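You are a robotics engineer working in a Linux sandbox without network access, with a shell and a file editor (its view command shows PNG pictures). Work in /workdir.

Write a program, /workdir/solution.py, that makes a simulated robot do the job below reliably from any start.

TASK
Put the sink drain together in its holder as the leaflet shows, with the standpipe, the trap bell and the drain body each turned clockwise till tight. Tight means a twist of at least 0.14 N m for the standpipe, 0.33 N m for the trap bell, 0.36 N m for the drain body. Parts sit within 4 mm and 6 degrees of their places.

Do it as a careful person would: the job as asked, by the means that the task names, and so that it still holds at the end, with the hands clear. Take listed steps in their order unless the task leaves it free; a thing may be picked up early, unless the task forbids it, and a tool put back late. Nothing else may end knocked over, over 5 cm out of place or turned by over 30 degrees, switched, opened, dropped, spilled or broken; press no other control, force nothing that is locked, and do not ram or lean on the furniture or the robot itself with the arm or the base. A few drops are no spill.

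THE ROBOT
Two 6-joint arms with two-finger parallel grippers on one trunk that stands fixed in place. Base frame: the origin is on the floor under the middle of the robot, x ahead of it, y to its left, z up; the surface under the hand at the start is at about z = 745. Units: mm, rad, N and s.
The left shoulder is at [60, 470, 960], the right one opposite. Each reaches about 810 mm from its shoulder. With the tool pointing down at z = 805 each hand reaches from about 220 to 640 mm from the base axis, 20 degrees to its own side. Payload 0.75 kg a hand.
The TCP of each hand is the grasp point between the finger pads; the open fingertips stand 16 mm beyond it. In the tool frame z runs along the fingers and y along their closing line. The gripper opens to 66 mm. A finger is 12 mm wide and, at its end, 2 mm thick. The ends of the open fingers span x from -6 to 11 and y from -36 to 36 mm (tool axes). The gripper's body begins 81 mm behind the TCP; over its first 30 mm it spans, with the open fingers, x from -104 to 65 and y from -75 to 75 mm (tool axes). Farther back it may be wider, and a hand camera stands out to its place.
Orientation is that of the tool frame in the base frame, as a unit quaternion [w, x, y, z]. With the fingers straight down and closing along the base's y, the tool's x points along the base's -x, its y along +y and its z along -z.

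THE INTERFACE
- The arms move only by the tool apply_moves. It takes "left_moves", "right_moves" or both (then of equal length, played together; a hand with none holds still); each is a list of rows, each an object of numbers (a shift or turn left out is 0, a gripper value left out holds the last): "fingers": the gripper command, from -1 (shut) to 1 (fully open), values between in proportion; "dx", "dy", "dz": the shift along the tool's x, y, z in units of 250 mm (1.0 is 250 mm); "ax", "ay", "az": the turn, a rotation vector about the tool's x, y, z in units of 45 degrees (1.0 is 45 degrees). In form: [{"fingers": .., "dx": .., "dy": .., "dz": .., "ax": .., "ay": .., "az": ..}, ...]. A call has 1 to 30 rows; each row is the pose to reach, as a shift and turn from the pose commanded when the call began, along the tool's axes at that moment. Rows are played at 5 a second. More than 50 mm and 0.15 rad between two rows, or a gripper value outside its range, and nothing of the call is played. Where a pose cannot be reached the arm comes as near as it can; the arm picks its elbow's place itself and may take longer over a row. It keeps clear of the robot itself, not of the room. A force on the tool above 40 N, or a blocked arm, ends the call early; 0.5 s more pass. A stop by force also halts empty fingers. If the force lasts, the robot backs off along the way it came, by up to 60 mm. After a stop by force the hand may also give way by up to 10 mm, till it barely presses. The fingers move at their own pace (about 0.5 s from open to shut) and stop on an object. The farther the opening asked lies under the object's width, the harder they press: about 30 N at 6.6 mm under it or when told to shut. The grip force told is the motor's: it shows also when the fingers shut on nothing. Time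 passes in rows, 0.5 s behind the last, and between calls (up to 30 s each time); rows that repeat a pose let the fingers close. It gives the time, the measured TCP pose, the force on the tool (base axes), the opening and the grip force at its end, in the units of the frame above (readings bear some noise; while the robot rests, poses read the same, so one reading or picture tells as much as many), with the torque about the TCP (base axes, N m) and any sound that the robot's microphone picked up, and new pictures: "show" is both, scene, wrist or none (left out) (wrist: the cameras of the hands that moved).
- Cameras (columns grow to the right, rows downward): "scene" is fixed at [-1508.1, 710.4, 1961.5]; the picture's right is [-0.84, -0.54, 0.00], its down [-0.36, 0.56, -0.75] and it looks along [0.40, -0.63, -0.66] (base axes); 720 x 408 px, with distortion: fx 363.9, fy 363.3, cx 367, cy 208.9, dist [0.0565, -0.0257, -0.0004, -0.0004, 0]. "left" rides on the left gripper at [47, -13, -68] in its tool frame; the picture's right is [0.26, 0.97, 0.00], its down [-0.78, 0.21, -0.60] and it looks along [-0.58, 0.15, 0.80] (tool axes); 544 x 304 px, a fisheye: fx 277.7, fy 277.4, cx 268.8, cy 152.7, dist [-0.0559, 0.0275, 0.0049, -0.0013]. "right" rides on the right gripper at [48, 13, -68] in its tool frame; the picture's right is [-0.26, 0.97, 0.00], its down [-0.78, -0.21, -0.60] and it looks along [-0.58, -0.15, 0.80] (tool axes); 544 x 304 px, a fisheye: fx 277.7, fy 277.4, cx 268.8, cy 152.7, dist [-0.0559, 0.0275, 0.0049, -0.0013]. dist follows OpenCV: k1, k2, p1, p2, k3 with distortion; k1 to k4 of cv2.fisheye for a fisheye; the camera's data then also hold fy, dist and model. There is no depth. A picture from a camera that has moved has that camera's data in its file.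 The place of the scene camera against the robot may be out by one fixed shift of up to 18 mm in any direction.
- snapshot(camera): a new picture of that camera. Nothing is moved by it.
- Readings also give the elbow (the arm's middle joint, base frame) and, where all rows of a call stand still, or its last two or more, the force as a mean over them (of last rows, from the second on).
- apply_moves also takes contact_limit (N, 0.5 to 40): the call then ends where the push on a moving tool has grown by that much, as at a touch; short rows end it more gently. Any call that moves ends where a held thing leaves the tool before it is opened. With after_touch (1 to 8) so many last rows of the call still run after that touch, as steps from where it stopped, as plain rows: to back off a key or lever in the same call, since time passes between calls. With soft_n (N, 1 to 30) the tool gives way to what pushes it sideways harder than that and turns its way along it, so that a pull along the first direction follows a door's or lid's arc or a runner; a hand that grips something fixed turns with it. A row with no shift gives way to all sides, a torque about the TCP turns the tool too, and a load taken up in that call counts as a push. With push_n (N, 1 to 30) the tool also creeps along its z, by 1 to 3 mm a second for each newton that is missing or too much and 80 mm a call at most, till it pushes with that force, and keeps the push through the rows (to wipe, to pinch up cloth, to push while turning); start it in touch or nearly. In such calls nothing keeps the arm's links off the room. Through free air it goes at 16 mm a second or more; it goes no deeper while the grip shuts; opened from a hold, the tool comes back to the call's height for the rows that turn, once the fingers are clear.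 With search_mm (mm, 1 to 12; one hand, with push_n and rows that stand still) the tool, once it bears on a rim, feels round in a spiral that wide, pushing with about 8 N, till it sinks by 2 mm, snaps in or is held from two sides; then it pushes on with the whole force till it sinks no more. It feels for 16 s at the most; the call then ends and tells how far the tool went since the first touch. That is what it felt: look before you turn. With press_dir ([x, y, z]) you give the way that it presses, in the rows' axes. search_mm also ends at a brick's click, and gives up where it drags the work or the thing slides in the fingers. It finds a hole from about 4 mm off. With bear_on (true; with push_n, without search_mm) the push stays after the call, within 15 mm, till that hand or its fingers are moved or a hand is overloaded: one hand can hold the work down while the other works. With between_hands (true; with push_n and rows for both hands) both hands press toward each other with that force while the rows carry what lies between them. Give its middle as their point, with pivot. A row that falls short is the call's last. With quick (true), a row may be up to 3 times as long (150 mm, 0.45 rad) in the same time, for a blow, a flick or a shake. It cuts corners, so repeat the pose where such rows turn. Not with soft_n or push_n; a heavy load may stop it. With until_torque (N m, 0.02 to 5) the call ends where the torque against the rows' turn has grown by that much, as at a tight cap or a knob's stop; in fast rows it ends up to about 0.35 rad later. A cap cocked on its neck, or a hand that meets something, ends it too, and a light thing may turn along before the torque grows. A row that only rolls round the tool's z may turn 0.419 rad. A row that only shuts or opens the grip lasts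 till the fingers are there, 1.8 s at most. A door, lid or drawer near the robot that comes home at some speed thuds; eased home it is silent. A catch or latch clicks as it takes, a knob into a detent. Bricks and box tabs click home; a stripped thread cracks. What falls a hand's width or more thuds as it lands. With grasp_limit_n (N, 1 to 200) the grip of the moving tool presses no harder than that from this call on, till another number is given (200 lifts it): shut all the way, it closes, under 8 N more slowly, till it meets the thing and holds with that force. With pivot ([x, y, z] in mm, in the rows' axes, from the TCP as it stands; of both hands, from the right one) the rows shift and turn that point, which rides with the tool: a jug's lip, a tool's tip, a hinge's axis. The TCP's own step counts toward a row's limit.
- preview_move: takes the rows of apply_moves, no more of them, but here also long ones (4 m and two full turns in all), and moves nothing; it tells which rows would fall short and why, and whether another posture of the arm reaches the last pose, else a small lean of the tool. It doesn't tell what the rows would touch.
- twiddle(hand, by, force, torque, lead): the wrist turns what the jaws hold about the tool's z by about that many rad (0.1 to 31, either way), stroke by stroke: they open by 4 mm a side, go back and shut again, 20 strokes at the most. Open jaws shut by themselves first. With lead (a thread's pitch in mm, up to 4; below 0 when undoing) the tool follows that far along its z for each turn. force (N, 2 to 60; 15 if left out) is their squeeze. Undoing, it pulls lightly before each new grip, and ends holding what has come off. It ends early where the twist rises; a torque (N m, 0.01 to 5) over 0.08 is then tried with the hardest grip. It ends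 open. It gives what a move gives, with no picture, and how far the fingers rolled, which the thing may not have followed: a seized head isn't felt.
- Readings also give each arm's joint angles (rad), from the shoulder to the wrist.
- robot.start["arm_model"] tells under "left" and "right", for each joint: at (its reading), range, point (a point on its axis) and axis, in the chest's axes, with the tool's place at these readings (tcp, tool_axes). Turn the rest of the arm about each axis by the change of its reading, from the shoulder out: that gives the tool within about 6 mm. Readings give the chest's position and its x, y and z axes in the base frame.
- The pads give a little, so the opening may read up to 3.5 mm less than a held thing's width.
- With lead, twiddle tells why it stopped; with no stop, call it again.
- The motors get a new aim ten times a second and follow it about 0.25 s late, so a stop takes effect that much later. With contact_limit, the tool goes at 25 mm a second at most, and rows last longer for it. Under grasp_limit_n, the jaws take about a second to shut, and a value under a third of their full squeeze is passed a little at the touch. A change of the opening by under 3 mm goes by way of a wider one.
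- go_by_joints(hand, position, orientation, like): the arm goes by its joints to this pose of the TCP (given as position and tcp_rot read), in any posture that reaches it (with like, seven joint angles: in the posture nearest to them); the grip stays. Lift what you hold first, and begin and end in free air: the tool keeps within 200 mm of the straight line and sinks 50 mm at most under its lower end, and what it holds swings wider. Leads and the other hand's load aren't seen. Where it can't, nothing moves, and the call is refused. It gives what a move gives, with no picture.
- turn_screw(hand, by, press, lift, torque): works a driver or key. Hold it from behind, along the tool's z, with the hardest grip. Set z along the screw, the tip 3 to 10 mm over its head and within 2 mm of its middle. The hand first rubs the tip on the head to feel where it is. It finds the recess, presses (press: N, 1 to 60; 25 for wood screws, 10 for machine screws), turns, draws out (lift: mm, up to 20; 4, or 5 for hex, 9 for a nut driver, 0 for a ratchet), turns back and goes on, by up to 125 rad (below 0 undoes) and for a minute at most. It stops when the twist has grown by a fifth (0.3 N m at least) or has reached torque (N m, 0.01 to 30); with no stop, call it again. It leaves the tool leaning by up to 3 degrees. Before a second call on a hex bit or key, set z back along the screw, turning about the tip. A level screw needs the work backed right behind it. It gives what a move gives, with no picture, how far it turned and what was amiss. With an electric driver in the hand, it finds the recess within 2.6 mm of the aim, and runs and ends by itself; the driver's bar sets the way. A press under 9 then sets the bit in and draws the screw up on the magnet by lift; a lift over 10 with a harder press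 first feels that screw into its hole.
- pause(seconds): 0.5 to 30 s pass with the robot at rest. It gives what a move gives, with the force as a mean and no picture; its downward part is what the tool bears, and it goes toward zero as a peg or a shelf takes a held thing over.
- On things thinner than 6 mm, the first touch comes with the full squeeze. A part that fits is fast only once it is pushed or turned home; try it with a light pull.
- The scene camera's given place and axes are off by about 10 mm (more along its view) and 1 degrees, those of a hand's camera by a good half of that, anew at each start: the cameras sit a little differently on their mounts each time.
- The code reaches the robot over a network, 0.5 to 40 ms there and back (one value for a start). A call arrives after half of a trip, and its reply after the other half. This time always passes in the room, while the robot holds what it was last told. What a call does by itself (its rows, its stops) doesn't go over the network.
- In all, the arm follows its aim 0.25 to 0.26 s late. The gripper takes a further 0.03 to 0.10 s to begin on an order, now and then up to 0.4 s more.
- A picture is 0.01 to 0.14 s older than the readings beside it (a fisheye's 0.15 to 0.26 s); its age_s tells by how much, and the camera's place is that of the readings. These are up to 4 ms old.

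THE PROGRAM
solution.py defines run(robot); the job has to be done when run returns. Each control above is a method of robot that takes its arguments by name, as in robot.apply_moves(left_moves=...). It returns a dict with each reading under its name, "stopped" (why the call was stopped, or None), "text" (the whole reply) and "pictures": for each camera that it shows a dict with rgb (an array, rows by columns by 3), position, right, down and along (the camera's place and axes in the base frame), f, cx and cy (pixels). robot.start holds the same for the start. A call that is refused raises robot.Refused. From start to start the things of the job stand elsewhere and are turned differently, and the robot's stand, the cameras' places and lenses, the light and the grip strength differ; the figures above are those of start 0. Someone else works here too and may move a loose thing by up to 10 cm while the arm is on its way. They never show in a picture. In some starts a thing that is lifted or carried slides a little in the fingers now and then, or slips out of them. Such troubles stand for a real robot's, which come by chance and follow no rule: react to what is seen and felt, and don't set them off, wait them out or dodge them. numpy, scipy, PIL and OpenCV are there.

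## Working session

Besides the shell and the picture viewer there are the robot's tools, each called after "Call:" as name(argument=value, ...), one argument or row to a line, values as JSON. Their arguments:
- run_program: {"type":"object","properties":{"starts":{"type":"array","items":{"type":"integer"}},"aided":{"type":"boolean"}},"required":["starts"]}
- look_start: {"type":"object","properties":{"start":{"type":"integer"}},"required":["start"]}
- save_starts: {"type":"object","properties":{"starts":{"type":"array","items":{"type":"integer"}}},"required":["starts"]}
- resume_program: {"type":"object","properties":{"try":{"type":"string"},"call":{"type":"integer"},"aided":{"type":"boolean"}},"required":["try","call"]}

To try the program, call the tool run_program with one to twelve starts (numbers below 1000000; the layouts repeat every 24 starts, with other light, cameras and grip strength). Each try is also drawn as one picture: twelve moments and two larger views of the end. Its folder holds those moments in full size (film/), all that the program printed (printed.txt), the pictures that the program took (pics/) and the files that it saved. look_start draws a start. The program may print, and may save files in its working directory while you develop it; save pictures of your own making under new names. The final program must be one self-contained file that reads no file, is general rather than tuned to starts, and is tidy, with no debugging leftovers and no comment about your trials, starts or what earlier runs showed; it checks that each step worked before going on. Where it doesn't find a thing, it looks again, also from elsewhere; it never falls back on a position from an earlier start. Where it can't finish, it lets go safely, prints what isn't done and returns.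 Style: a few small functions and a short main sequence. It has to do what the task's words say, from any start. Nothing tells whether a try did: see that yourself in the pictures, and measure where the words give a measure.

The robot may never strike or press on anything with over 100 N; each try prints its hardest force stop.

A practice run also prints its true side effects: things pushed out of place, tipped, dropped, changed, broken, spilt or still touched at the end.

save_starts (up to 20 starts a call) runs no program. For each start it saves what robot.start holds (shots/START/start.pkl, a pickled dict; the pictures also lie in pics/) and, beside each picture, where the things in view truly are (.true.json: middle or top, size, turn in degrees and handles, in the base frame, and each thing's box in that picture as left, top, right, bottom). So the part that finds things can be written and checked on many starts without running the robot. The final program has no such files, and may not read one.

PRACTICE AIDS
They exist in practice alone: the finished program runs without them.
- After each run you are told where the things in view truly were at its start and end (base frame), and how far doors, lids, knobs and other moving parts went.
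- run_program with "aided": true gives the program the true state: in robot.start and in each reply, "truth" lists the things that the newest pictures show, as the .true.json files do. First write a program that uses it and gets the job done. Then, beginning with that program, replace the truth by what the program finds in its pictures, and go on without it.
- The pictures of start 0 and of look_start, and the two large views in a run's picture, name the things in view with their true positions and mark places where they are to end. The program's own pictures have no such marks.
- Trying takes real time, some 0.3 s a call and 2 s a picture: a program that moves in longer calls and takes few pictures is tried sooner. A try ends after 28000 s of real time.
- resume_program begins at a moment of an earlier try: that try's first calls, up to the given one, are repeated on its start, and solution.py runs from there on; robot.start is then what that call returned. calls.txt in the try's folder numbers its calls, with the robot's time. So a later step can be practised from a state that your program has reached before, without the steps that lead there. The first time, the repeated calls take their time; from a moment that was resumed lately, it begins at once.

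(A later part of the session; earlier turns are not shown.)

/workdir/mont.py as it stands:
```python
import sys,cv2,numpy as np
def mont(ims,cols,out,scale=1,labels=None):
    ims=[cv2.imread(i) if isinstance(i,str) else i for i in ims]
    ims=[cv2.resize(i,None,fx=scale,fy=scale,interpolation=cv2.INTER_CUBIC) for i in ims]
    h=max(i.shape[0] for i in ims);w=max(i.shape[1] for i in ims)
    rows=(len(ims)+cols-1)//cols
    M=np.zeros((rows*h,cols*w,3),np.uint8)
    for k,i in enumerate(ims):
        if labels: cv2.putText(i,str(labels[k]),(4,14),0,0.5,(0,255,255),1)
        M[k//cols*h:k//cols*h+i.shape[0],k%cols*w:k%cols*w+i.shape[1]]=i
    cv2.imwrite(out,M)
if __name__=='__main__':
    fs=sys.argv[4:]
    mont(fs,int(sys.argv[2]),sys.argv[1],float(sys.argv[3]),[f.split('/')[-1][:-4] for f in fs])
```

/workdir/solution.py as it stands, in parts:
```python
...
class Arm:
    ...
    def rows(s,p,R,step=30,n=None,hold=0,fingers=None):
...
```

View /workdir/v/a.png

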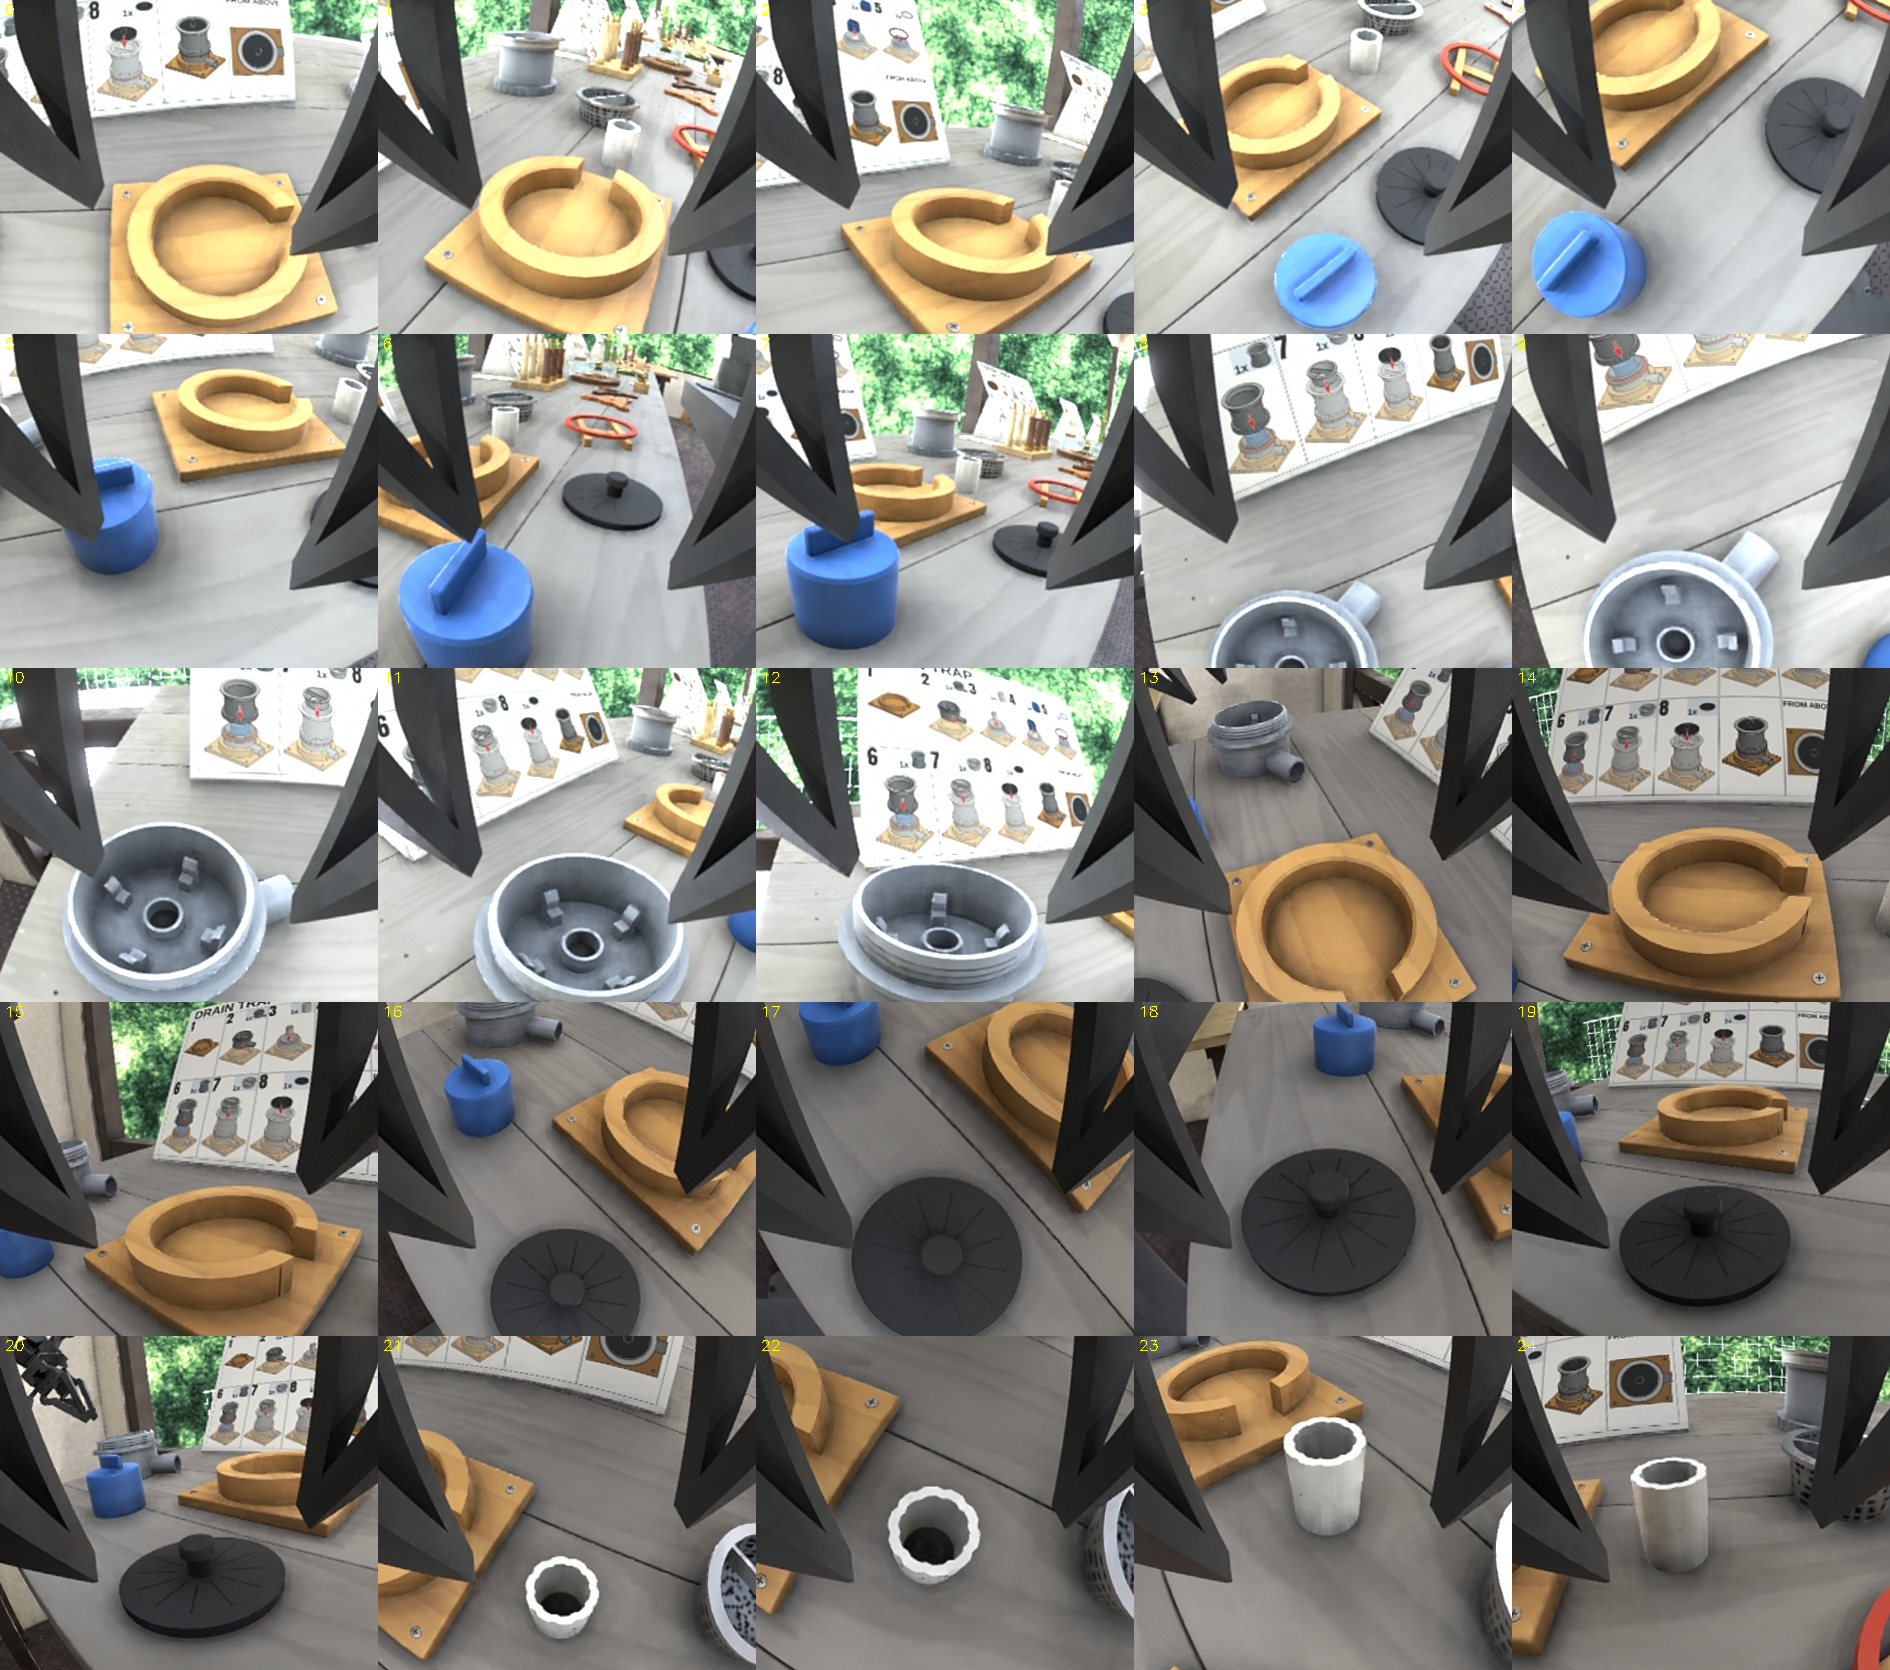

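```bash
cd /workdir
cat > lib1.py <<'E'
import numpy as np, pickle, cv2
from scipy.spatial.transform import Rotation as Rot
np.set_printoptions(precision=2,suppress=True,linewidth=150)
SH={'left':np.array([60.,470,960]),'right':np.array([60.,-470,960])}
SIGN={'left':np.array([-1,1,1,-1,1,-1]),'right':np.array([1,1,1,-1,1,1])}
def Rz(a): c,s=np.cos(a),np.sin(a);return np.array([[c,-s,0],[s,c,0],[0,0,1]])
def Ry(a): c,s=np.cos(a),np.sin(a);return np.array([[c,0,s],[0,1,0],[-s,0,c]])
def pose(R=np.eye(3),p=(0,0,0)):
    T=np.eye(4);T[:3,:3]=R;T[:3,3]=p;return T
def rotvec(R): return Rot.from_matrix(R[:3,:3]).as_rotvec()
inv=np.linalg.inv
def fk(side,q):
    R1=Rz(q[0])@Ry(q[1]);R2=R1@Ry(q[2]);R=R2@Rz(q[3])@Ry(q[4])@Rz(q[5])
    return pose(R,SH[side]+R1@[60,0,300]+R2@[0,0,300]+R@[0,0,199.7])
def ik(side,T):
    w=T[:3,3]-199.7*T[:3,2]-SH[side];d=np.linalg.norm(w);L1=np.hypot(60,300);off=np.arctan2(60,300)
    if d>604: return None
    bend=np.arccos((d*d-L1*L1-9e4)/(600*L1))
    a=np.arctan2(np.hypot(w[0],w[1]),w[2])-np.arctan2(300*np.sin(bend),L1+300*np.cos(bend))
    q=[np.arctan2(w[1],w[0]),a-off,bend+off]
    M=(Rz(q[0])@Ry(q[1]+q[2])).T@T[:3,:3]
    q=np.array(q+[np.arctan2(M[1,2],M[0,2]),np.arccos(M[2,2]),np.arctan2(M[2,1],-M[2,0])])
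    if abs(q[3])>2.0 or not .2<q[4]<2.1 or abs(q[5])>2.9 or q[1]>1.2: return None
    return q
def down(yaw=0,lean=0): return Rz(np.radians(yaw))@Ry(np.pi-np.radians(lean))
def heading(side,p): return np.degrees(np.arctan2(p[1]-SH[side][1],p[0]-SH[side][0]))
LOG=[]
class Arm:
    def __init__(s,robot,side):
        s.r=robot;s.side=side;s.take(robot.start);s.reset(s.q)
    def take(s,o):
        s.o=o;s.q=np.delete(o[s.side+'_joint angles'],2)*SIGN[s.side];w,*v=o[s.side+'_tcp_rot']
        s.T=pose(Rot.from_quat(v+[w]).as_matrix(),o[s.side+'_position'])
    def reset(s,q):
        T=fk(s.side,q);x=Rot.from_matrix(T[:3,:3]).as_quat()
        s.take(s.r.go_by_joints(hand=s.side,position=T[:3,3].tolist(),orientation=np.roll(x,1).tolist()));s.cmd=np.array(q)
    def play(s,qs,fingers=None,**kw):
        for k in range(0,len(qs),30):
            base=inv(fk(s.side,s.cmd));rows=[]
            for q in qs[k:k+30]:
                D=base@fk(s.side,q)
                r=dict(zip(('dx','dy','dz','ax','ay','az'),np.r_[D[:3,3]/250,rotvec(D)/(np.pi/4)].tolist()))
                if fingers is not None: r['fingers']=fingers
                rows.append(r)
            q0=s.q;c0=s.cmd
            o=s.r.apply_moves(**{s.side+'_moves':rows},**kw);s.take(o);s.cmd=q
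            LOG.append(dict(side=s.side,q0=q0,c0=c0,cmd=s.cmd,q=s.q,o=o,n=len(rows)))
            if o['stopped'] or 'reach' in o['text']:
                print('!!',o['stopped'],[l for l in o['text'].split('\n') if 'reach' in l]);s.reset(s.q)
        return o
    def path(s,q1,step=30,q0=None):
        q0=s.cmd if q0 is None else q0
        Ts=[fk(s.side,q0+(q1-q0)*f) for f in np.linspace(0,1,11)]
        n=10*max(max(np.linalg.norm((inv(a)@b)[:3,3])/step,np.linalg.norm(rotvec(inv(a)@b))/.13) for a,b in zip(Ts,Ts[1:]))
        n=max(1,int(np.ceil(n)))
        return [q0+(q1-q0)*(k+1)/n for k in range(n)]
    def go(s,T,hold=0,step=30,**kw):
        q=ik(s.side,T) if np.shape(T)==(4,4) else T
        return s.play(s.path(q,step)+[q]*hold,**kw)
E
cat lib1.py > solution.py; cat >> solution.py <<'E'
def run(robot):
    A={'left':Arm(robot,'left'),'right':Arm(robot,'right')}
    T={t['name']:np.array(t['centre']) for t in robot.start['truth']}
    T['holder']=T['valve plate']+[70,515,15] if 'valve plate' in T else np.array([480,0,765])
    rng=np.random.default_rng(1)
    A['right'].go(pose(down(0,0),[350,-380,1000]))
    for side,names in (('left',['holder','trap cup']),('right',['holder','gasket','strainer basket','drain body'])):
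        a=A[side]
        for nm in names:
            c=T[nm];h=heading(side,c);n=0
            while n<(16 if nm=='holder' else 4):
                D={'holder':rng.uniform(130,230),'trap cup':125,'drain body':130}.get(nm,110)
                R=down(h+rng.uniform(-45,45),rng.uniform(-10,42))@Rz(rng.uniform(-.4,.4));p=c-R@[48-(D+68)*.55,0,D]
                q=ik(side,pose(R,p))
                if q is None or p[2]<870 or p[0]<230: continue
                o=a.go(q,hold=3,show='wrist');LOG[-1]['name']=nm;n+=1
        a.go(pose(down(0,0),[350,380 if side=='left' else -380,1000]))
    pickle.dump(LOG,open('log.pkl','wb'))
E
```

```text
(no output)
```

Call:
run_program(
  starts=[0,1,4],
  aided=true,
)

```text
start 0: the program ran to its end; ended at 131 s after 53 calls; force stops 0; side effects: none; picture: runs/005_start0/film.png
truly, at the start (base frame, mm): trap cup middle [439.0, 241.0, 778.0], turned -63.0 degrees; gasket middle [332.0, -247.0, 759.0], turned -71.0 degrees; strainer basket middle [485.0, -254.0, 763.0], turned -119.0 degrees; splash guard middle [289.0, -50.0, 758.0], turned 99.0 degrees; standpipe middle [438.0, -141.0, 767.0], turned 175.0 degrees; trap bell middle [295.0, 65.0, 774.0], turned -94.0 degrees; drain body middle [647.0, -311.0, 792.0], turned -16.0 degrees; gasket rest middle [332.0, -247.0, 751.0], turned -71.0 degrees; leaflet middle [716.0, 66.0, 878.0], turned -85.0 degrees; valve plate middle [361.0, -515.0, 750.0], turned -90.0 degrees; dark post middle [525.0, -555.0, 824.0], turned -90.0 degrees; pale post middle [585.0, -555.0, 827.0], turned -90.0 degrees
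truly, at the end (base frame, mm): trap cup middle [439.0, 241.0, 778.0], turned -63.0 degrees; gasket middle [332.0, -247.0, 759.0], turned -71.0 degrees; strainer basket middle [485.0, -254.0, 763.0], turned -119.0 degrees; splash guard middle [289.0, -50.0, 758.0], turned 99.0 degrees; standpipe middle [438.0, -141.0, 767.0], turned 175.0 degrees; trap bell middle [295.0, 65.0, 774.0], turned -94.0 degrees; drain body middle [647.0, -311.0, 792.0], turned -16.0 degrees; valve plate middle [361.0, -515.0, 750.0], turned -90.0 degrees; gasket rest middle [332.0, -247.0, 751.0], turned -71.0 degrees; dark post middle [525.0, -555.0, 824.0], turned -90.0 degrees; pale post middle [585.0, -555.0, 827.0], turned -90.0 degrees; dark post middle [525.0, -615.0, 824.0], turned -90.0 degrees; pale post middle [585.0, -615.0, 827.0], turned -90.0 degrees; wide ring plate middle [349.0, -665.0, 750.0], turned 90.0 degrees; dark post middle [525.0, -675.0, 824.0], turned -90.0 degrees; post holder middle [555.0, -615.0, 762.0], turned -90.0 degrees

start 1: the program ran to its end; ended at 123 s after 53 calls; force stops 0; side effects: none; picture: runs/005_start1/film.png
truly, at the start (base frame, mm): trap cup middle [590.0, 181.0, 778.0], turned -82.0 degrees; gasket middle [394.0, -253.0, 759.0], turned -80.0 degrees; strainer basket middle [643.0, -405.0, 763.0], turned -104.0 degrees; splash guard middle [409.0, 118.0, 758.0], turned -13.0 degrees; standpipe middle [399.0, -100.0, 767.0], turned 61.0 degrees; trap bell middle [397.0, 243.0, 774.0], turned 8.0 degrees; drain body middle [605.0, -234.0, 792.0], turned 113.0 degrees; gasket rest middle [394.0, -253.0, 751.0], turned -80.0 degrees; valve plate middle [461.0, -565.0, 750.0], turned -90.0 degrees
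truly, at the end (base frame, mm): trap cup middle [590.0, 181.0, 778.0], turned -82.0 degrees; gasket middle [394.0, -253.0, 759.0], turned -80.0 degrees; strainer basket middle [643.0, -405.0, 763.0], turned -104.0 degrees; splash guard middle [409.0, 118.0, 758.0], turned -13.0 degrees; standpipe middle [399.0, -100.0, 767.0], turned 61.0 degrees; trap bell middle [397.0, 243.0, 774.0], turned 8.0 degrees; drain body middle [605.0, -234.0, 792.0], turned 113.0 degrees; gasket rest middle [394.0, -253.0, 751.0], turned -80.0 degrees; valve plate middle [461.0, -565.0, 750.0], turned -90.0 degrees; dark post middle [625.0, -605.0, 824.0], turned -90.0 degrees; wide ring plate middle [449.0, -715.0, 750.0], turned 90.0 degrees; dark post middle [625.0, -665.0, 824.0], turned -90.0 degrees; pale post middle [685.0, -605.0, 827.0], turned -90.0 degrees

start 4: the program ran to its end; ended at 135 s after 53 calls; force stops 0; side effects: none; picture: runs/005_start4/film.png
truly, at the start (base frame, mm): trap cup middle [518.0, 217.0, 778.0], turned -104.0 degrees; gasket middle [323.0, -247.0, 759.0], turned -105.0 degrees; strainer basket middle [513.0, -331.0, 763.0], turned -71.0 degrees; splash guard middle [301.0, 54.0, 758.0], turned -63.0 degrees; standpipe middle [400.0, 128.0, 767.0], turned -179.0 degrees; trap bell middle [301.0, 177.0, 774.0], turned -146.0 degrees; drain body middle [545.0, -182.0, 792.0], turned -78.0 degrees; gasket rest middle [323.0, -247.0, 751.0], turned -105.0 degrees; valve plate middle [361.0, -515.0, 750.0], turned -90.0 degrees; leaflet middle [756.0, -87.0, 878.0], turned -88.0 degrees; dark post middle [525.0, -555.0, 824.0], turned -90.0 degrees
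truly, at the end (base frame, mm): trap cup middle [518.0, 217.0, 778.0], turned -104.0 degrees; gasket middle [323.0, -247.0, 759.0], turned -105.0 degrees; strainer basket middle [513.0, -331.0, 763.0], turned -71.0 degrees; splash guard middle [301.0, 54.0, 758.0], turned -63.0 degrees; standpipe middle [400.0, 128.0, 767.0], turned -179.0 degrees; trap bell middle [301.0, 177.0, 774.0], turned -146.0 degrees; drain body middle [545.0, -182.0, 792.0], turned -78.0 degrees; gasket rest middle [323.0, -247.0, 751.0], turned -105.0 degrees; valve plate middle [361.0, -515.0, 750.0], turned -90.0 degrees; dark post middle [525.0, -555.0, 824.0], turned -90.0 degrees; pale post middle [585.0, -555.0, 827.0], turned -90.0 degrees; dark post middle [525.0, -615.0, 824.0], turned -90.0 degrees; pale post middle [585.0, -615.0, 827.0], turned -90.0 degrees; wide ring plate middle [349.0, -665.0, 750.0], turned 90.0 degrees; dark post middle [525.0, -675.0, 824.0], turned -90.0 degrees; post holder middle [555.0, -615.0, 762.0], turned -90.0 degrees
```

```bash
cd /workdir; cat runs/005_start*/printed.txt | head; python3 - <<'E'
from lib1 import *
from mont import mont
L=pickle.load(open('runs/005_start0/log.pkl','rb'))
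L=[l for l in L if l.get('name') in('gasket','strainer basket','drain body')]
ims=[cv2.rotate(l['o']['pictures'][l['side']]['rgb'][:,:,::-1].copy(),cv2.ROTATE_180)[:,100:444].copy() for l in L]
mont(ims,4,'v/a.png',1.25,range(25))
for s in (0,1,4):
  L=pickle.load(open(f'runs/005_start{s}/log.pkl','rb'))
  for side in('left','right'):
    M=[l for l in L if l['side']==side and 'name' in l]
    E=np.array([l['cmd']-l['q'] for l in M])*1000;D=np.array([l['q']-l['q0'] for l in M])
    print(s,side,' | '.join('%.1f±%.1f %.1f±%.1f'%(E[D[:,i]>.02,i].mean(),E[D[:,i]>.02,i].std(),E[D[:,i]<-.02,i].mean(),E[D[:,i]<-.02,i].std()) for i in range(6)))
    e=[]
    for l in M:
        w,*v=l['o'][side+'_tcp_rot'];T=pose(Rot.from_quat(v+[w]).as_matrix(),l['o'][side+'_position']);F=fk(side,l['q']);e.append(np.r_[T[:3,3]-F[:3,3],1000*rotvec(T@inv(F))])
    print('    fk',np.mean(e,0),np.std(e,0))
E
```

```text
0 left 2.1±1.4 -2.7±0.9 | -5.1±1.8 -40.5±4.6 | 2.4±2.3 -13.8±3.6 | 3.3±2.6 -4.0±3.2 | 3.3±2.7 -2.8±3.0 | 3.0±4.2 -3.8±3.7
    fk [-0.22  0.19  0.14 -0.77 -0.4   0.64] [0.31 0.26 0.35 1.43 1.26 1.14]
0 right 2.2±1.1 -3.8±1.5 | -4.4±3.2 -42.9±6.6 | 4.6±2.7 -13.3±5.7 | 15.8±312.4 378.0±474.1 | 3.3±4.8 -5.7±2.4 | 3.1±2.3 -6.6±8.9
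    fk [ -12.22   22.5     0.08  148.5    82.98 -114.56] [ 31.32  45.97   0.37 294.34 206.8  252.72]
1 left 2.5±2.6 -2.2±1.5 | -13.7±5.4 -47.0±1.8 | 4.9±4.4 -3.1±10.8 | 3.3±2.5 -5.1±3.0 | -2.6±6.7 -6.3±4.0 | 5.4±5.1 -3.8±2.4
    fk [-0.18  0.1   0.25 -0.7  -0.57  0.5 ] [0.3  0.32 0.29 1.07 0.9  1.3 ]
1 right 2.3±2.2 -1.2±2.1 | -12.9±16.8 -43.0±6.8 | 1.5±5.0 -3.1±28.8 | -62.1±272.6 229.1±310.0 | 0.1±14.9 -4.9±3.8 | 4.2±3.2 -1.3±3.1
    fk [ -5.02  11.11   0.15  67.83  25.27 -35.87] [ 20.37  32.44   0.35 211.42 151.54 174.91]
4 left 3.8±2.4 -4.1±1.2 | -8.9±2.5 -38.3±2.6 | -1.2±4.8 -10.5±2.5 | 1.9±3.2 -3.1±3.3 | 1.8±2.3 -1.7±4.9 | 3.1±3.8 -5.6±3.2
    fk [-0.19  0.3   0.17 -0.89 -0.02  1.03] [0.28 0.31 0.45 1.17 1.14 0.91]
4 right 2.6±1.8 -2.7±3.1 | -3.6±4.4 -40.1±7.9 | 1.2±4.9 -12.2±5.6 | 21.4±325.8 382.8±477.1 | 2.9±5.9 -5.0±4.0 | 5.0±4.4 -1.8±2.9
    fk [ -13.72   23.68    0.12  154.99   91.34 -120.05] [ 30.96  45.85   0.27 295.   205.52 256.63]
```

View /workdir/v/a.png

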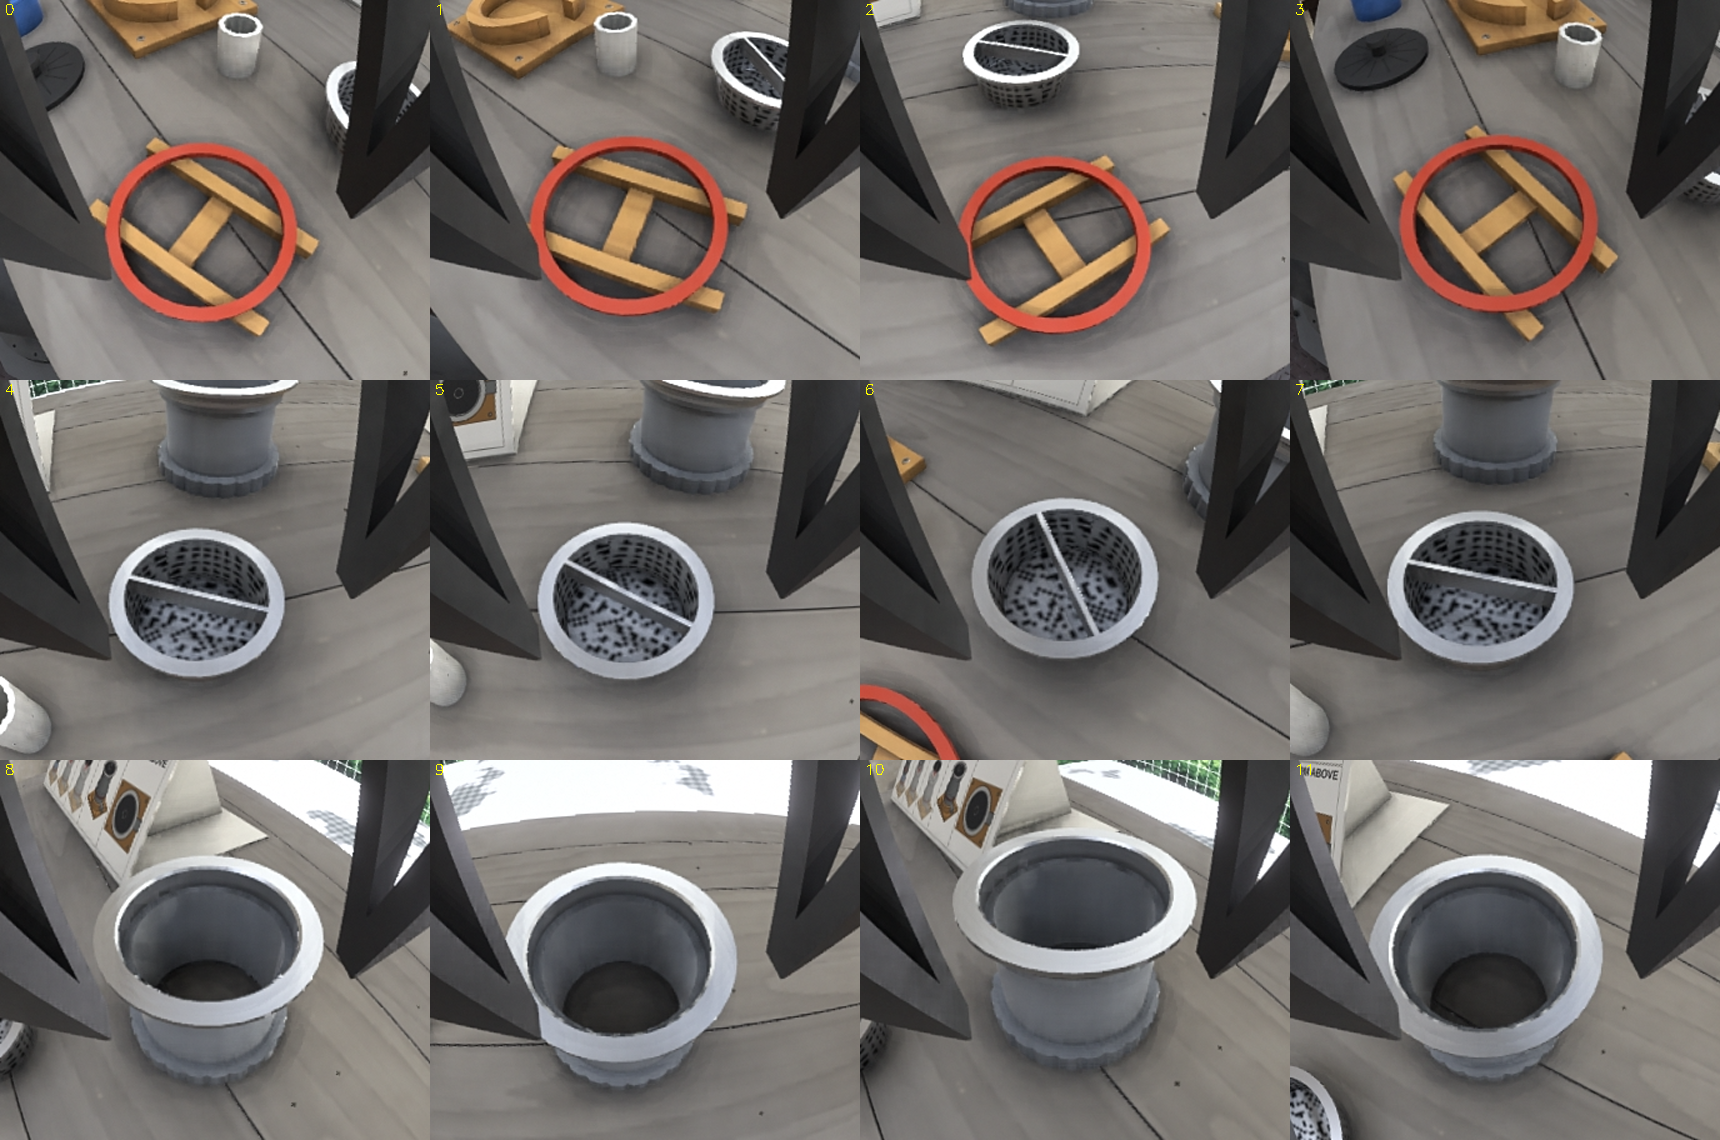

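```bash
cd /workdir; sed -i "s/'right':np.array(\[1,1,1,-1,1,1\])/'right':np.array([1,1,1,1,1,1])/" lib1.py
cat > met.py <<'E'
from lib1 import *
from scipy.ndimage import map_coordinates
from mont import mont
def campose(c):
    U,_,V=np.linalg.svd(np.array([c['right'],c['down'],c['along']]).T);return pose(U@V,c['position'])
def proj(c,C,P):
    q=(P-C[:3,3])@C[:3,:3]
    r=np.hypot(q[...,0],q[...,1])+1e-9
    th=np.arctan2(r,q[...,2]);k=c['dist'];t2=th*th
    d=th*(1+t2*(k[0]+t2*(k[1]+t2*(k[2]+t2*k[3]))))/r
    return np.stack([c['cx']+c['f']*d*q[...,0],c['cy']+c['fy']*d*q[...,1]],-1)
def circ(r,z,n=48,a0=0,a1=2*np.pi):
    a=a0+(a1-a0)*(np.arange(n)+.5)/n;c,s=np.cos(a),np.sin(a)
    return np.c_[r*c,r*s,z+0*a,-s,c,0*a]
def seg(a,b,n=12):
    a,b=np.array(a,float),np.array(b,float);f=((np.arange(n)+.5)/n)[:,None]
    return np.c_[a+(b-a)*f,np.tile((b-a)/np.linalg.norm(b-a),(n,1))]
def sil(r,z0,z1,e,n=8,r1=None):
    r1=r if r1 is None else r1
    h=np.arctan2(e[1],e[0]);w=np.arccos(min(1,r/np.hypot(e[0],e[1])))
    return np.vstack([seg([r*np.cos(a),r*np.sin(a),z0],[r1*np.cos(a),r1*np.sin(a),z1],n) for a in(h+w,h-w)])
def hidden(P,e,tubes,m=.5):
    d=e-P;H=np.zeros(len(P),bool)
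    for ri,ro,z0,z1 in tubes:
        ta,tb=(z0+.3-P[:,2])/d[:,2],(z1-.3-P[:,2])/d[:,2]
        t0,t1=np.clip(np.minimum(ta,tb),0,1),np.clip(np.maximum(ta,tb),0,1)
        tm=np.clip(-(P[:,:2]*d[:,:2]).sum(1)/(d[:,:2]**2).sum(1),t0,t1)
        r=[np.linalg.norm(P[:,:2]+t[:,None]*d[:,:2],axis=1) for t in(t0,t1,tm)]
        H|=(t1>t0)&(r[2]<ro-m)&(np.maximum(r[0],r[1])>ri+m)
    return H
D=dict(ha=75,hb=75,hp=12,hro=61,hri=47,hz=35,hs=15,hf=12,
 cr=46,cf=54,cf0=48,cf1=52,ct=47,ci=43,ch=66,cn=12,cni=9,cnz=40,cfl=30,cox=0,sr=13,sz=15,sl=82,
 pr=15.8,pi=12,ph=44,pb=15.5,br=29,bh=44,gro=54.5,gri=47.5,g1=17,
 do=60,di=47,dh=95,db=47,dn=55,dn1=14,dl=44,dlz=83,ko=46,ki=37.5,kh=36,sg=46,sh=6,sk=9,skz=27)
def model(nm,d,e):
    g=type('g',(),d)
    if nm=='holder':
        a,b=g.ha,g.hb;C=[(a,b),(-a,b),(-a,-b),(a,-b)];E=[]
        w0,w1=np.arcsin(g.hs/g.hro),np.arcsin(g.hs/g.hri)
        for i in range(4):
            p,q=C[i],C[(i+1)%4];E.append(seg([*p,g.hp],[*q,g.hp],16))
        E+=[circ(g.hro,g.hz,48,.4,5.9),circ(g.hri,g.hz,48,.5,5.8),circ(g.hro,g.hp,36,.4,5.9),circ(g.hri,g.hf,36,.5,5.8)]
        for s in(1,-1): E.append(seg([g.hri,s*g.hs,g.hz],[g.hro-3,s*g.hs,g.hz],4))
        E.append(sil(g.hro,g.hp,g.hz,e,4))
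        for i in range(4):
            p,q=C[i],C[(i+1)%4];S=seg([*p,0],[*q,0],16);mid=(np.array(p)+q)/2
            if mid@(e[:2]-mid)<20*75: S[:,2]=-1e4
            E.append(S)
        return E,[(g.hri,g.hro,g.hp,g.hz)]
    if nm=='trap cup':
        return [circ(g.ct,g.ch),circ(g.ci,g.ch),circ(g.cf,g.cf1),circ(g.cn,g.cnz,16),circ(g.cni,g.cnz,16),circ(g.cr,0,36,.6,5.7),sil(g.cr,2,g.cf0,e)],[(g.ci,g.ct,0,g.ch),(g.ci,g.cf,g.cf0,g.cf1),(0,g.ci+1,0,g.cfl)]
    if nm=='standpipe': return [circ(g.pr,g.ph,24),circ(g.pi,g.ph,24),circ(g.pb,0,24),sil(g.pb,0,g.ph,e)],[(0,g.pb,0,g.ph)]
    if nm=='trap bell': return [circ(g.br,g.bh,36),circ(g.br,0,36),sil(g.br,0,g.bh,e)],[(0,g.br,0,g.bh)]
    if nm=='gasket':
        o=circ(g.gro,g.g1);i=circ(g.gri,g.g1)
        o[(o[:,:2]*(e[:2]-o[:,:2])).sum(1)>0,2]=12;i[(i[:,:2]*(e[:2]-i[:,:2])).sum(1)<0,2]=12
        return [o,i],[]
    if nm=='drain body':
        return [circ(g.do,g.dh),circ(g.di,g.dh),sil(g.db,g.dn1+5,80,e,10),circ(g.dn,0),circ(g.dn,g.dn1)],[(g.di,g.do,g.dh-2,g.dh),(0,g.db,0,g.dh-2),(0,g.dn,0,g.dn1)]
    if nm=='strainer basket': return [circ(g.ko,g.kh),circ(g.ki,g.kh)],[]
    if nm=='splash guard':
        o=circ(g.sg,g.sh);o[(o[:,:2]*(e[:2]-o[:,:2])).sum(1)>0,2]=0
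        k=circ(g.sk,g.skz,16)
        return [o,k],[(0,g.sk,g.sh,g.skz)]
def edges(nm,d,T,C):
    e=(inv(T)@C)[:3,3];E,tubes=model(nm,d,e);E=np.vstack(E)
    vis=~hidden(E[:,:3],e,tubes)&(E[:,2]>-100)
    return E[:,:3]@T[:3,:3].T+T[:3,3],E[:,3:]@T[:3,:3].T,vis
def fingermask(side):
    m=np.zeros((304,544),np.uint8)
    P=[np.array([[0,205],[160,108],[182,130],[175,304],[0,304]]),np.array([[345,62],[544,120],[544,304],[420,304],[345,110]])]
    for p in P:
        if side=='left': p=p*[-1,1]+[538,0]
        cv2.fillPoly(m,[p],1)
    return cv2.dilate(m,np.ones((13,13)))
def search(img,uv,n,w,pref=None):
    s=np.arange(-w-1,w+1.01,.5);t=n[:,::-1]*[1,-1]
    xy=(uv[:,None,None]+s[None,:,None,None]*n[:,None,None]+np.array([-1.5,0,1.5])[None,None,:,None]*t[:,None,None]).astype(np.float32).reshape(len(uv),-1,2)
    v=cv2.remap(img,xy,None,cv2.INTER_CUBIC,borderMode=cv2.BORDER_REPLICATE).reshape(len(uv),len(s),3,3).mean(2)
    g=np.linalg.norm(v[:,2:]-v[:,:-2],axis=2);s=s[1:-1]
    pk=(g[:,1:-1]>=g[:,2:])&(g[:,1:-1]>g[:,:-2])
    sc=pk*np.sqrt(g[:,1:-1])*np.exp(-(s[1:-1]/w)**2)
    k=sc.argmax(1)+1;i=np.arange(len(uv));a,b,c=g[i,k-1],g[i,k],g[i,k+1]
    off=s[k]+.25*(a-c)/np.minimum(a-2*b+c,-1e-6)
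    return off,np.where(sc.max(1)>0,b,0)
def delta(x): return pose(Rot.from_rotvec(x[3:]).as_matrix(),x[:3])
def allpts(things,d,C):
    r=[edges(nm,d,T(d) if callable(T) else T,C) for nm,T in things.items()]
    return [np.concatenate([a[i] for a in r]) for i in range(3)]+[np.concatenate([[k]*len(a[0]) for k,a in enumerate(r)])]
def match(im,things,d,w):
    c,C=im['c'],im['C'];P,T,vis,idx=allpts(things,d,C)
    for k,(nm,Tt) in enumerate(things.items()):
        Ti=inv(Tt(d) if callable(Tt) else Tt);e=(Ti@C)[:3,3]
        vis&=(idx==k)|~hidden(P@Ti[:3,:3].T+Ti[:3,3],e,model(nm,d,e)[1],-2)
    uv=proj(c,C,P);t=proj(c,C,P+.5*T)-uv;n=t[:,::-1]*[1,-1]/np.linalg.norm(t,axis=1)[:,None]
    vis&=(uv[:,0]>25)&(uv[:,0]<520)&(uv[:,1]>3)&(uv[:,1]<300)&(np.linalg.norm(P-C[:3,3],axis=1)<420)
    vis[vis]=im['mask'][uv[vis,1].astype(int),uv[vis,0].astype(int)]==0
    if vis.sum()<10: return None
    off,g=search(im['img'],uv[vis],n[vis],w)
    return vis,uv[vis]+off[:,None]*n[vis],n[vis],np.clip((g-1.5)/6,0,1),off,idx[vis]
def resid(im,things,d,C,m):
    P=allpts(things,d,C)[0][m[0]];return ((proj(im['c'],C,P)-m[1])*m[2]).sum(1)
def fitcam(im,things,d,ws=(10,7,5,4,3,2)):
    for w in ws:
        m=match(im,things,d,w)
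        if m is None: return
        P=allpts(things,d,im['C'])[0][m[0]]
        for it in range(3):
            f=lambda C:((proj(im['c'],C,P)-m[1])*m[2]).sum(1)
            r=f(im['C']);h=[.1]*3+[1e-3]*3
            J=np.array([(f(im['C']@delta(np.eye(6)[i]*h[i]))-r)/h[i] for i in range(6)]).T
            W=m[3]/(1+(r/(.3*w))**2)**2
            im['C']=im['C']@delta(-np.linalg.solve(J.T*W@J+np.diag([.02]*3+[300]*3),J.T*W@r))
    im['fit']=(m[3]*(abs(r)<1)).mean();im['n']=len(r)
def coarse(im,things,d):
    c,C=im['c'],im['C'];m=match(im,things,d,2)
    if m is None: return
    P=allpts(things,d,C)[0][m[0]];n=m[2]
    I=cv2.GaussianBlur(im['img'],(0,0),1.5);gx=cv2.Sobel(I,-1,1,0)/8;gy=cv2.Sobel(I,-1,0,1)/8
    best=[]
    G=np.radians(np.arange(-9,9.1,.5))
    for dz in(-15,0,15):
      for rz in(-.05,0,.05):
        for a in G:
          uv=np.array([proj(c,C@delta(np.array([0,0,dz,a,b,rz])),P) for b in G]).astype(np.float32)
          s=np.linalg.norm(cv2.remap(gx,uv,None,1)*n[:,0,None]+cv2.remap(gy,uv,None,1)*n[:,1,None],axis=2)
          t=np.linalg.norm(-cv2.remap(gx,uv,None,1)*n[:,1,None]+cv2.remap(gy,uv,None,1)*n[:,0,None],axis=2)
          s=((s-t)/(s+t+5)).mean(1);best.append((s.max(),0,0,dz,a,G[s.argmax()],rz))
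    im['C']=C@delta(np.array(max(best)[1:]))
def draw(im,things,d,S=2):
    I=cv2.resize(im['c']['rgb'][:,:,::-1],None,fx=S,fy=S,interpolation=cv2.INTER_CUBIC)
    m=match(im,things,d,2)
    if m is not None:
        uv=proj(im['c'],im['C'],allpts(things,d,im['C'])[0][m[0]])
        for p,o,w in zip(uv,m[4],m[3]): cv2.circle(I,tuple(np.round(((p+.5)*S-.5)*16).astype(int)),16,(0,255,0) if abs(o)<1 and w>.2 else (0,0,255),-1,cv2.LINE_AA,4)
    return cv2.rotate(I,cv2.ROTATE_180)
E
cat > met1.py <<'E'
from met import *
import json
data={}
for s in (0,1,4):
    L=pickle.load(open(f'runs/005_start{s}/log.pkl','rb'))
    tr={t['name']:t for t in json.load(open(f'shots/{s}/pics/000_scene.true.json'))['things']}
    for cm in('left','right'):
        for t in json.load(open(f'shots/{s}/pics/000_{cm}.true.json'))['things']: tr.setdefault(t['name'],t)
    th={n:pose(Rz(np.radians(tr[n]['yaw'])),tr[n]['centre'][:2]+[745]) for n in('standpipe','trap bell','gasket','drain body','strainer basket','splash guard','trap cup')}
    th['holder']=pose(Rz(-np.pi/2),np.array(tr['valve plate']['centre'])+[70,515,-5])
    ims=[]
    for l in L:
        if 'name' not in l: continue
        side=l['side'];c=l['o']['pictures'][side];sg=np.array([1,1,1,-1 if side=='right' else 1,1,1])
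        im=dict(c=c,C=campose(c),C0=campose(c),side=side,name=l['name'],img=c['rgb'].astype(np.float32),mask=fingermask(side),q=l['q']*sg,dq=(l['q']-l['q0'])*sg,cmd=l['cmd'])
        coarse(im,th,D);fitcam(im,th,D);ims.append(im)
    data[s]=(th,ims)
    print(s,np.array([im.get('fit',0) for im in ims]))
pickle.dump(data,open('met.pkl','wb'))
th,ims=data[0]
mont([draw(ims[i],th,D,1.5) for i in(0,1,17,21,22,44)],2,'v/a.png')
E
time python3 met1.py
```

```text
0 [0.62 0.65 0.6  0.51 0.58 0.68 0.57 0.57 0.66 0.55 0.57 0.65 0.61 0.56 0.64 0.57 0.68 0.67 0.62 0.63 0.57 0.49 0.6  0.66 0.64 0.59 0.56 0.6  0.59
 0.49 0.63 0.46 0.66 0.68 0.71 0.6  0.83 0.89 0.96 0.8  0.79 0.7  0.83 0.65 0.77 0.74 0.7  0.85]
1 [0.67 0.59 0.74 0.66 0.7  0.65 0.54 0.69 0.65 0.61 0.62 0.7  0.58 0.56 0.55 0.68 0.66 0.6  0.68 0.62 0.53 0.51 0.59 0.72 0.6  0.61 0.61 0.64 0.48
 0.59 0.6  0.59 0.55 0.56 0.54 0.64 0.74 0.87 0.72 0.73 1.   1.   0.98 1.   0.65 0.71 0.55 0.77]
4 [0.53 0.52 0.54 0.51 0.49 0.62 0.49 0.52 0.54 0.52 0.58 0.61 0.5  0.53 0.57 0.46 0.6  0.52 0.54 0.48 0.44 0.63 0.55 0.51 0.51 0.62 0.46 0.5  0.54
 0.53 0.49 0.57 0.52 0.58 0.6  0.6  0.75 0.68 0.93 0.78 0.92 0.89 0.74 0.83 0.51 0.76 0.63 0.47]
real	2m50.736s
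user	2m47.982s
sys	0m1.801s
```

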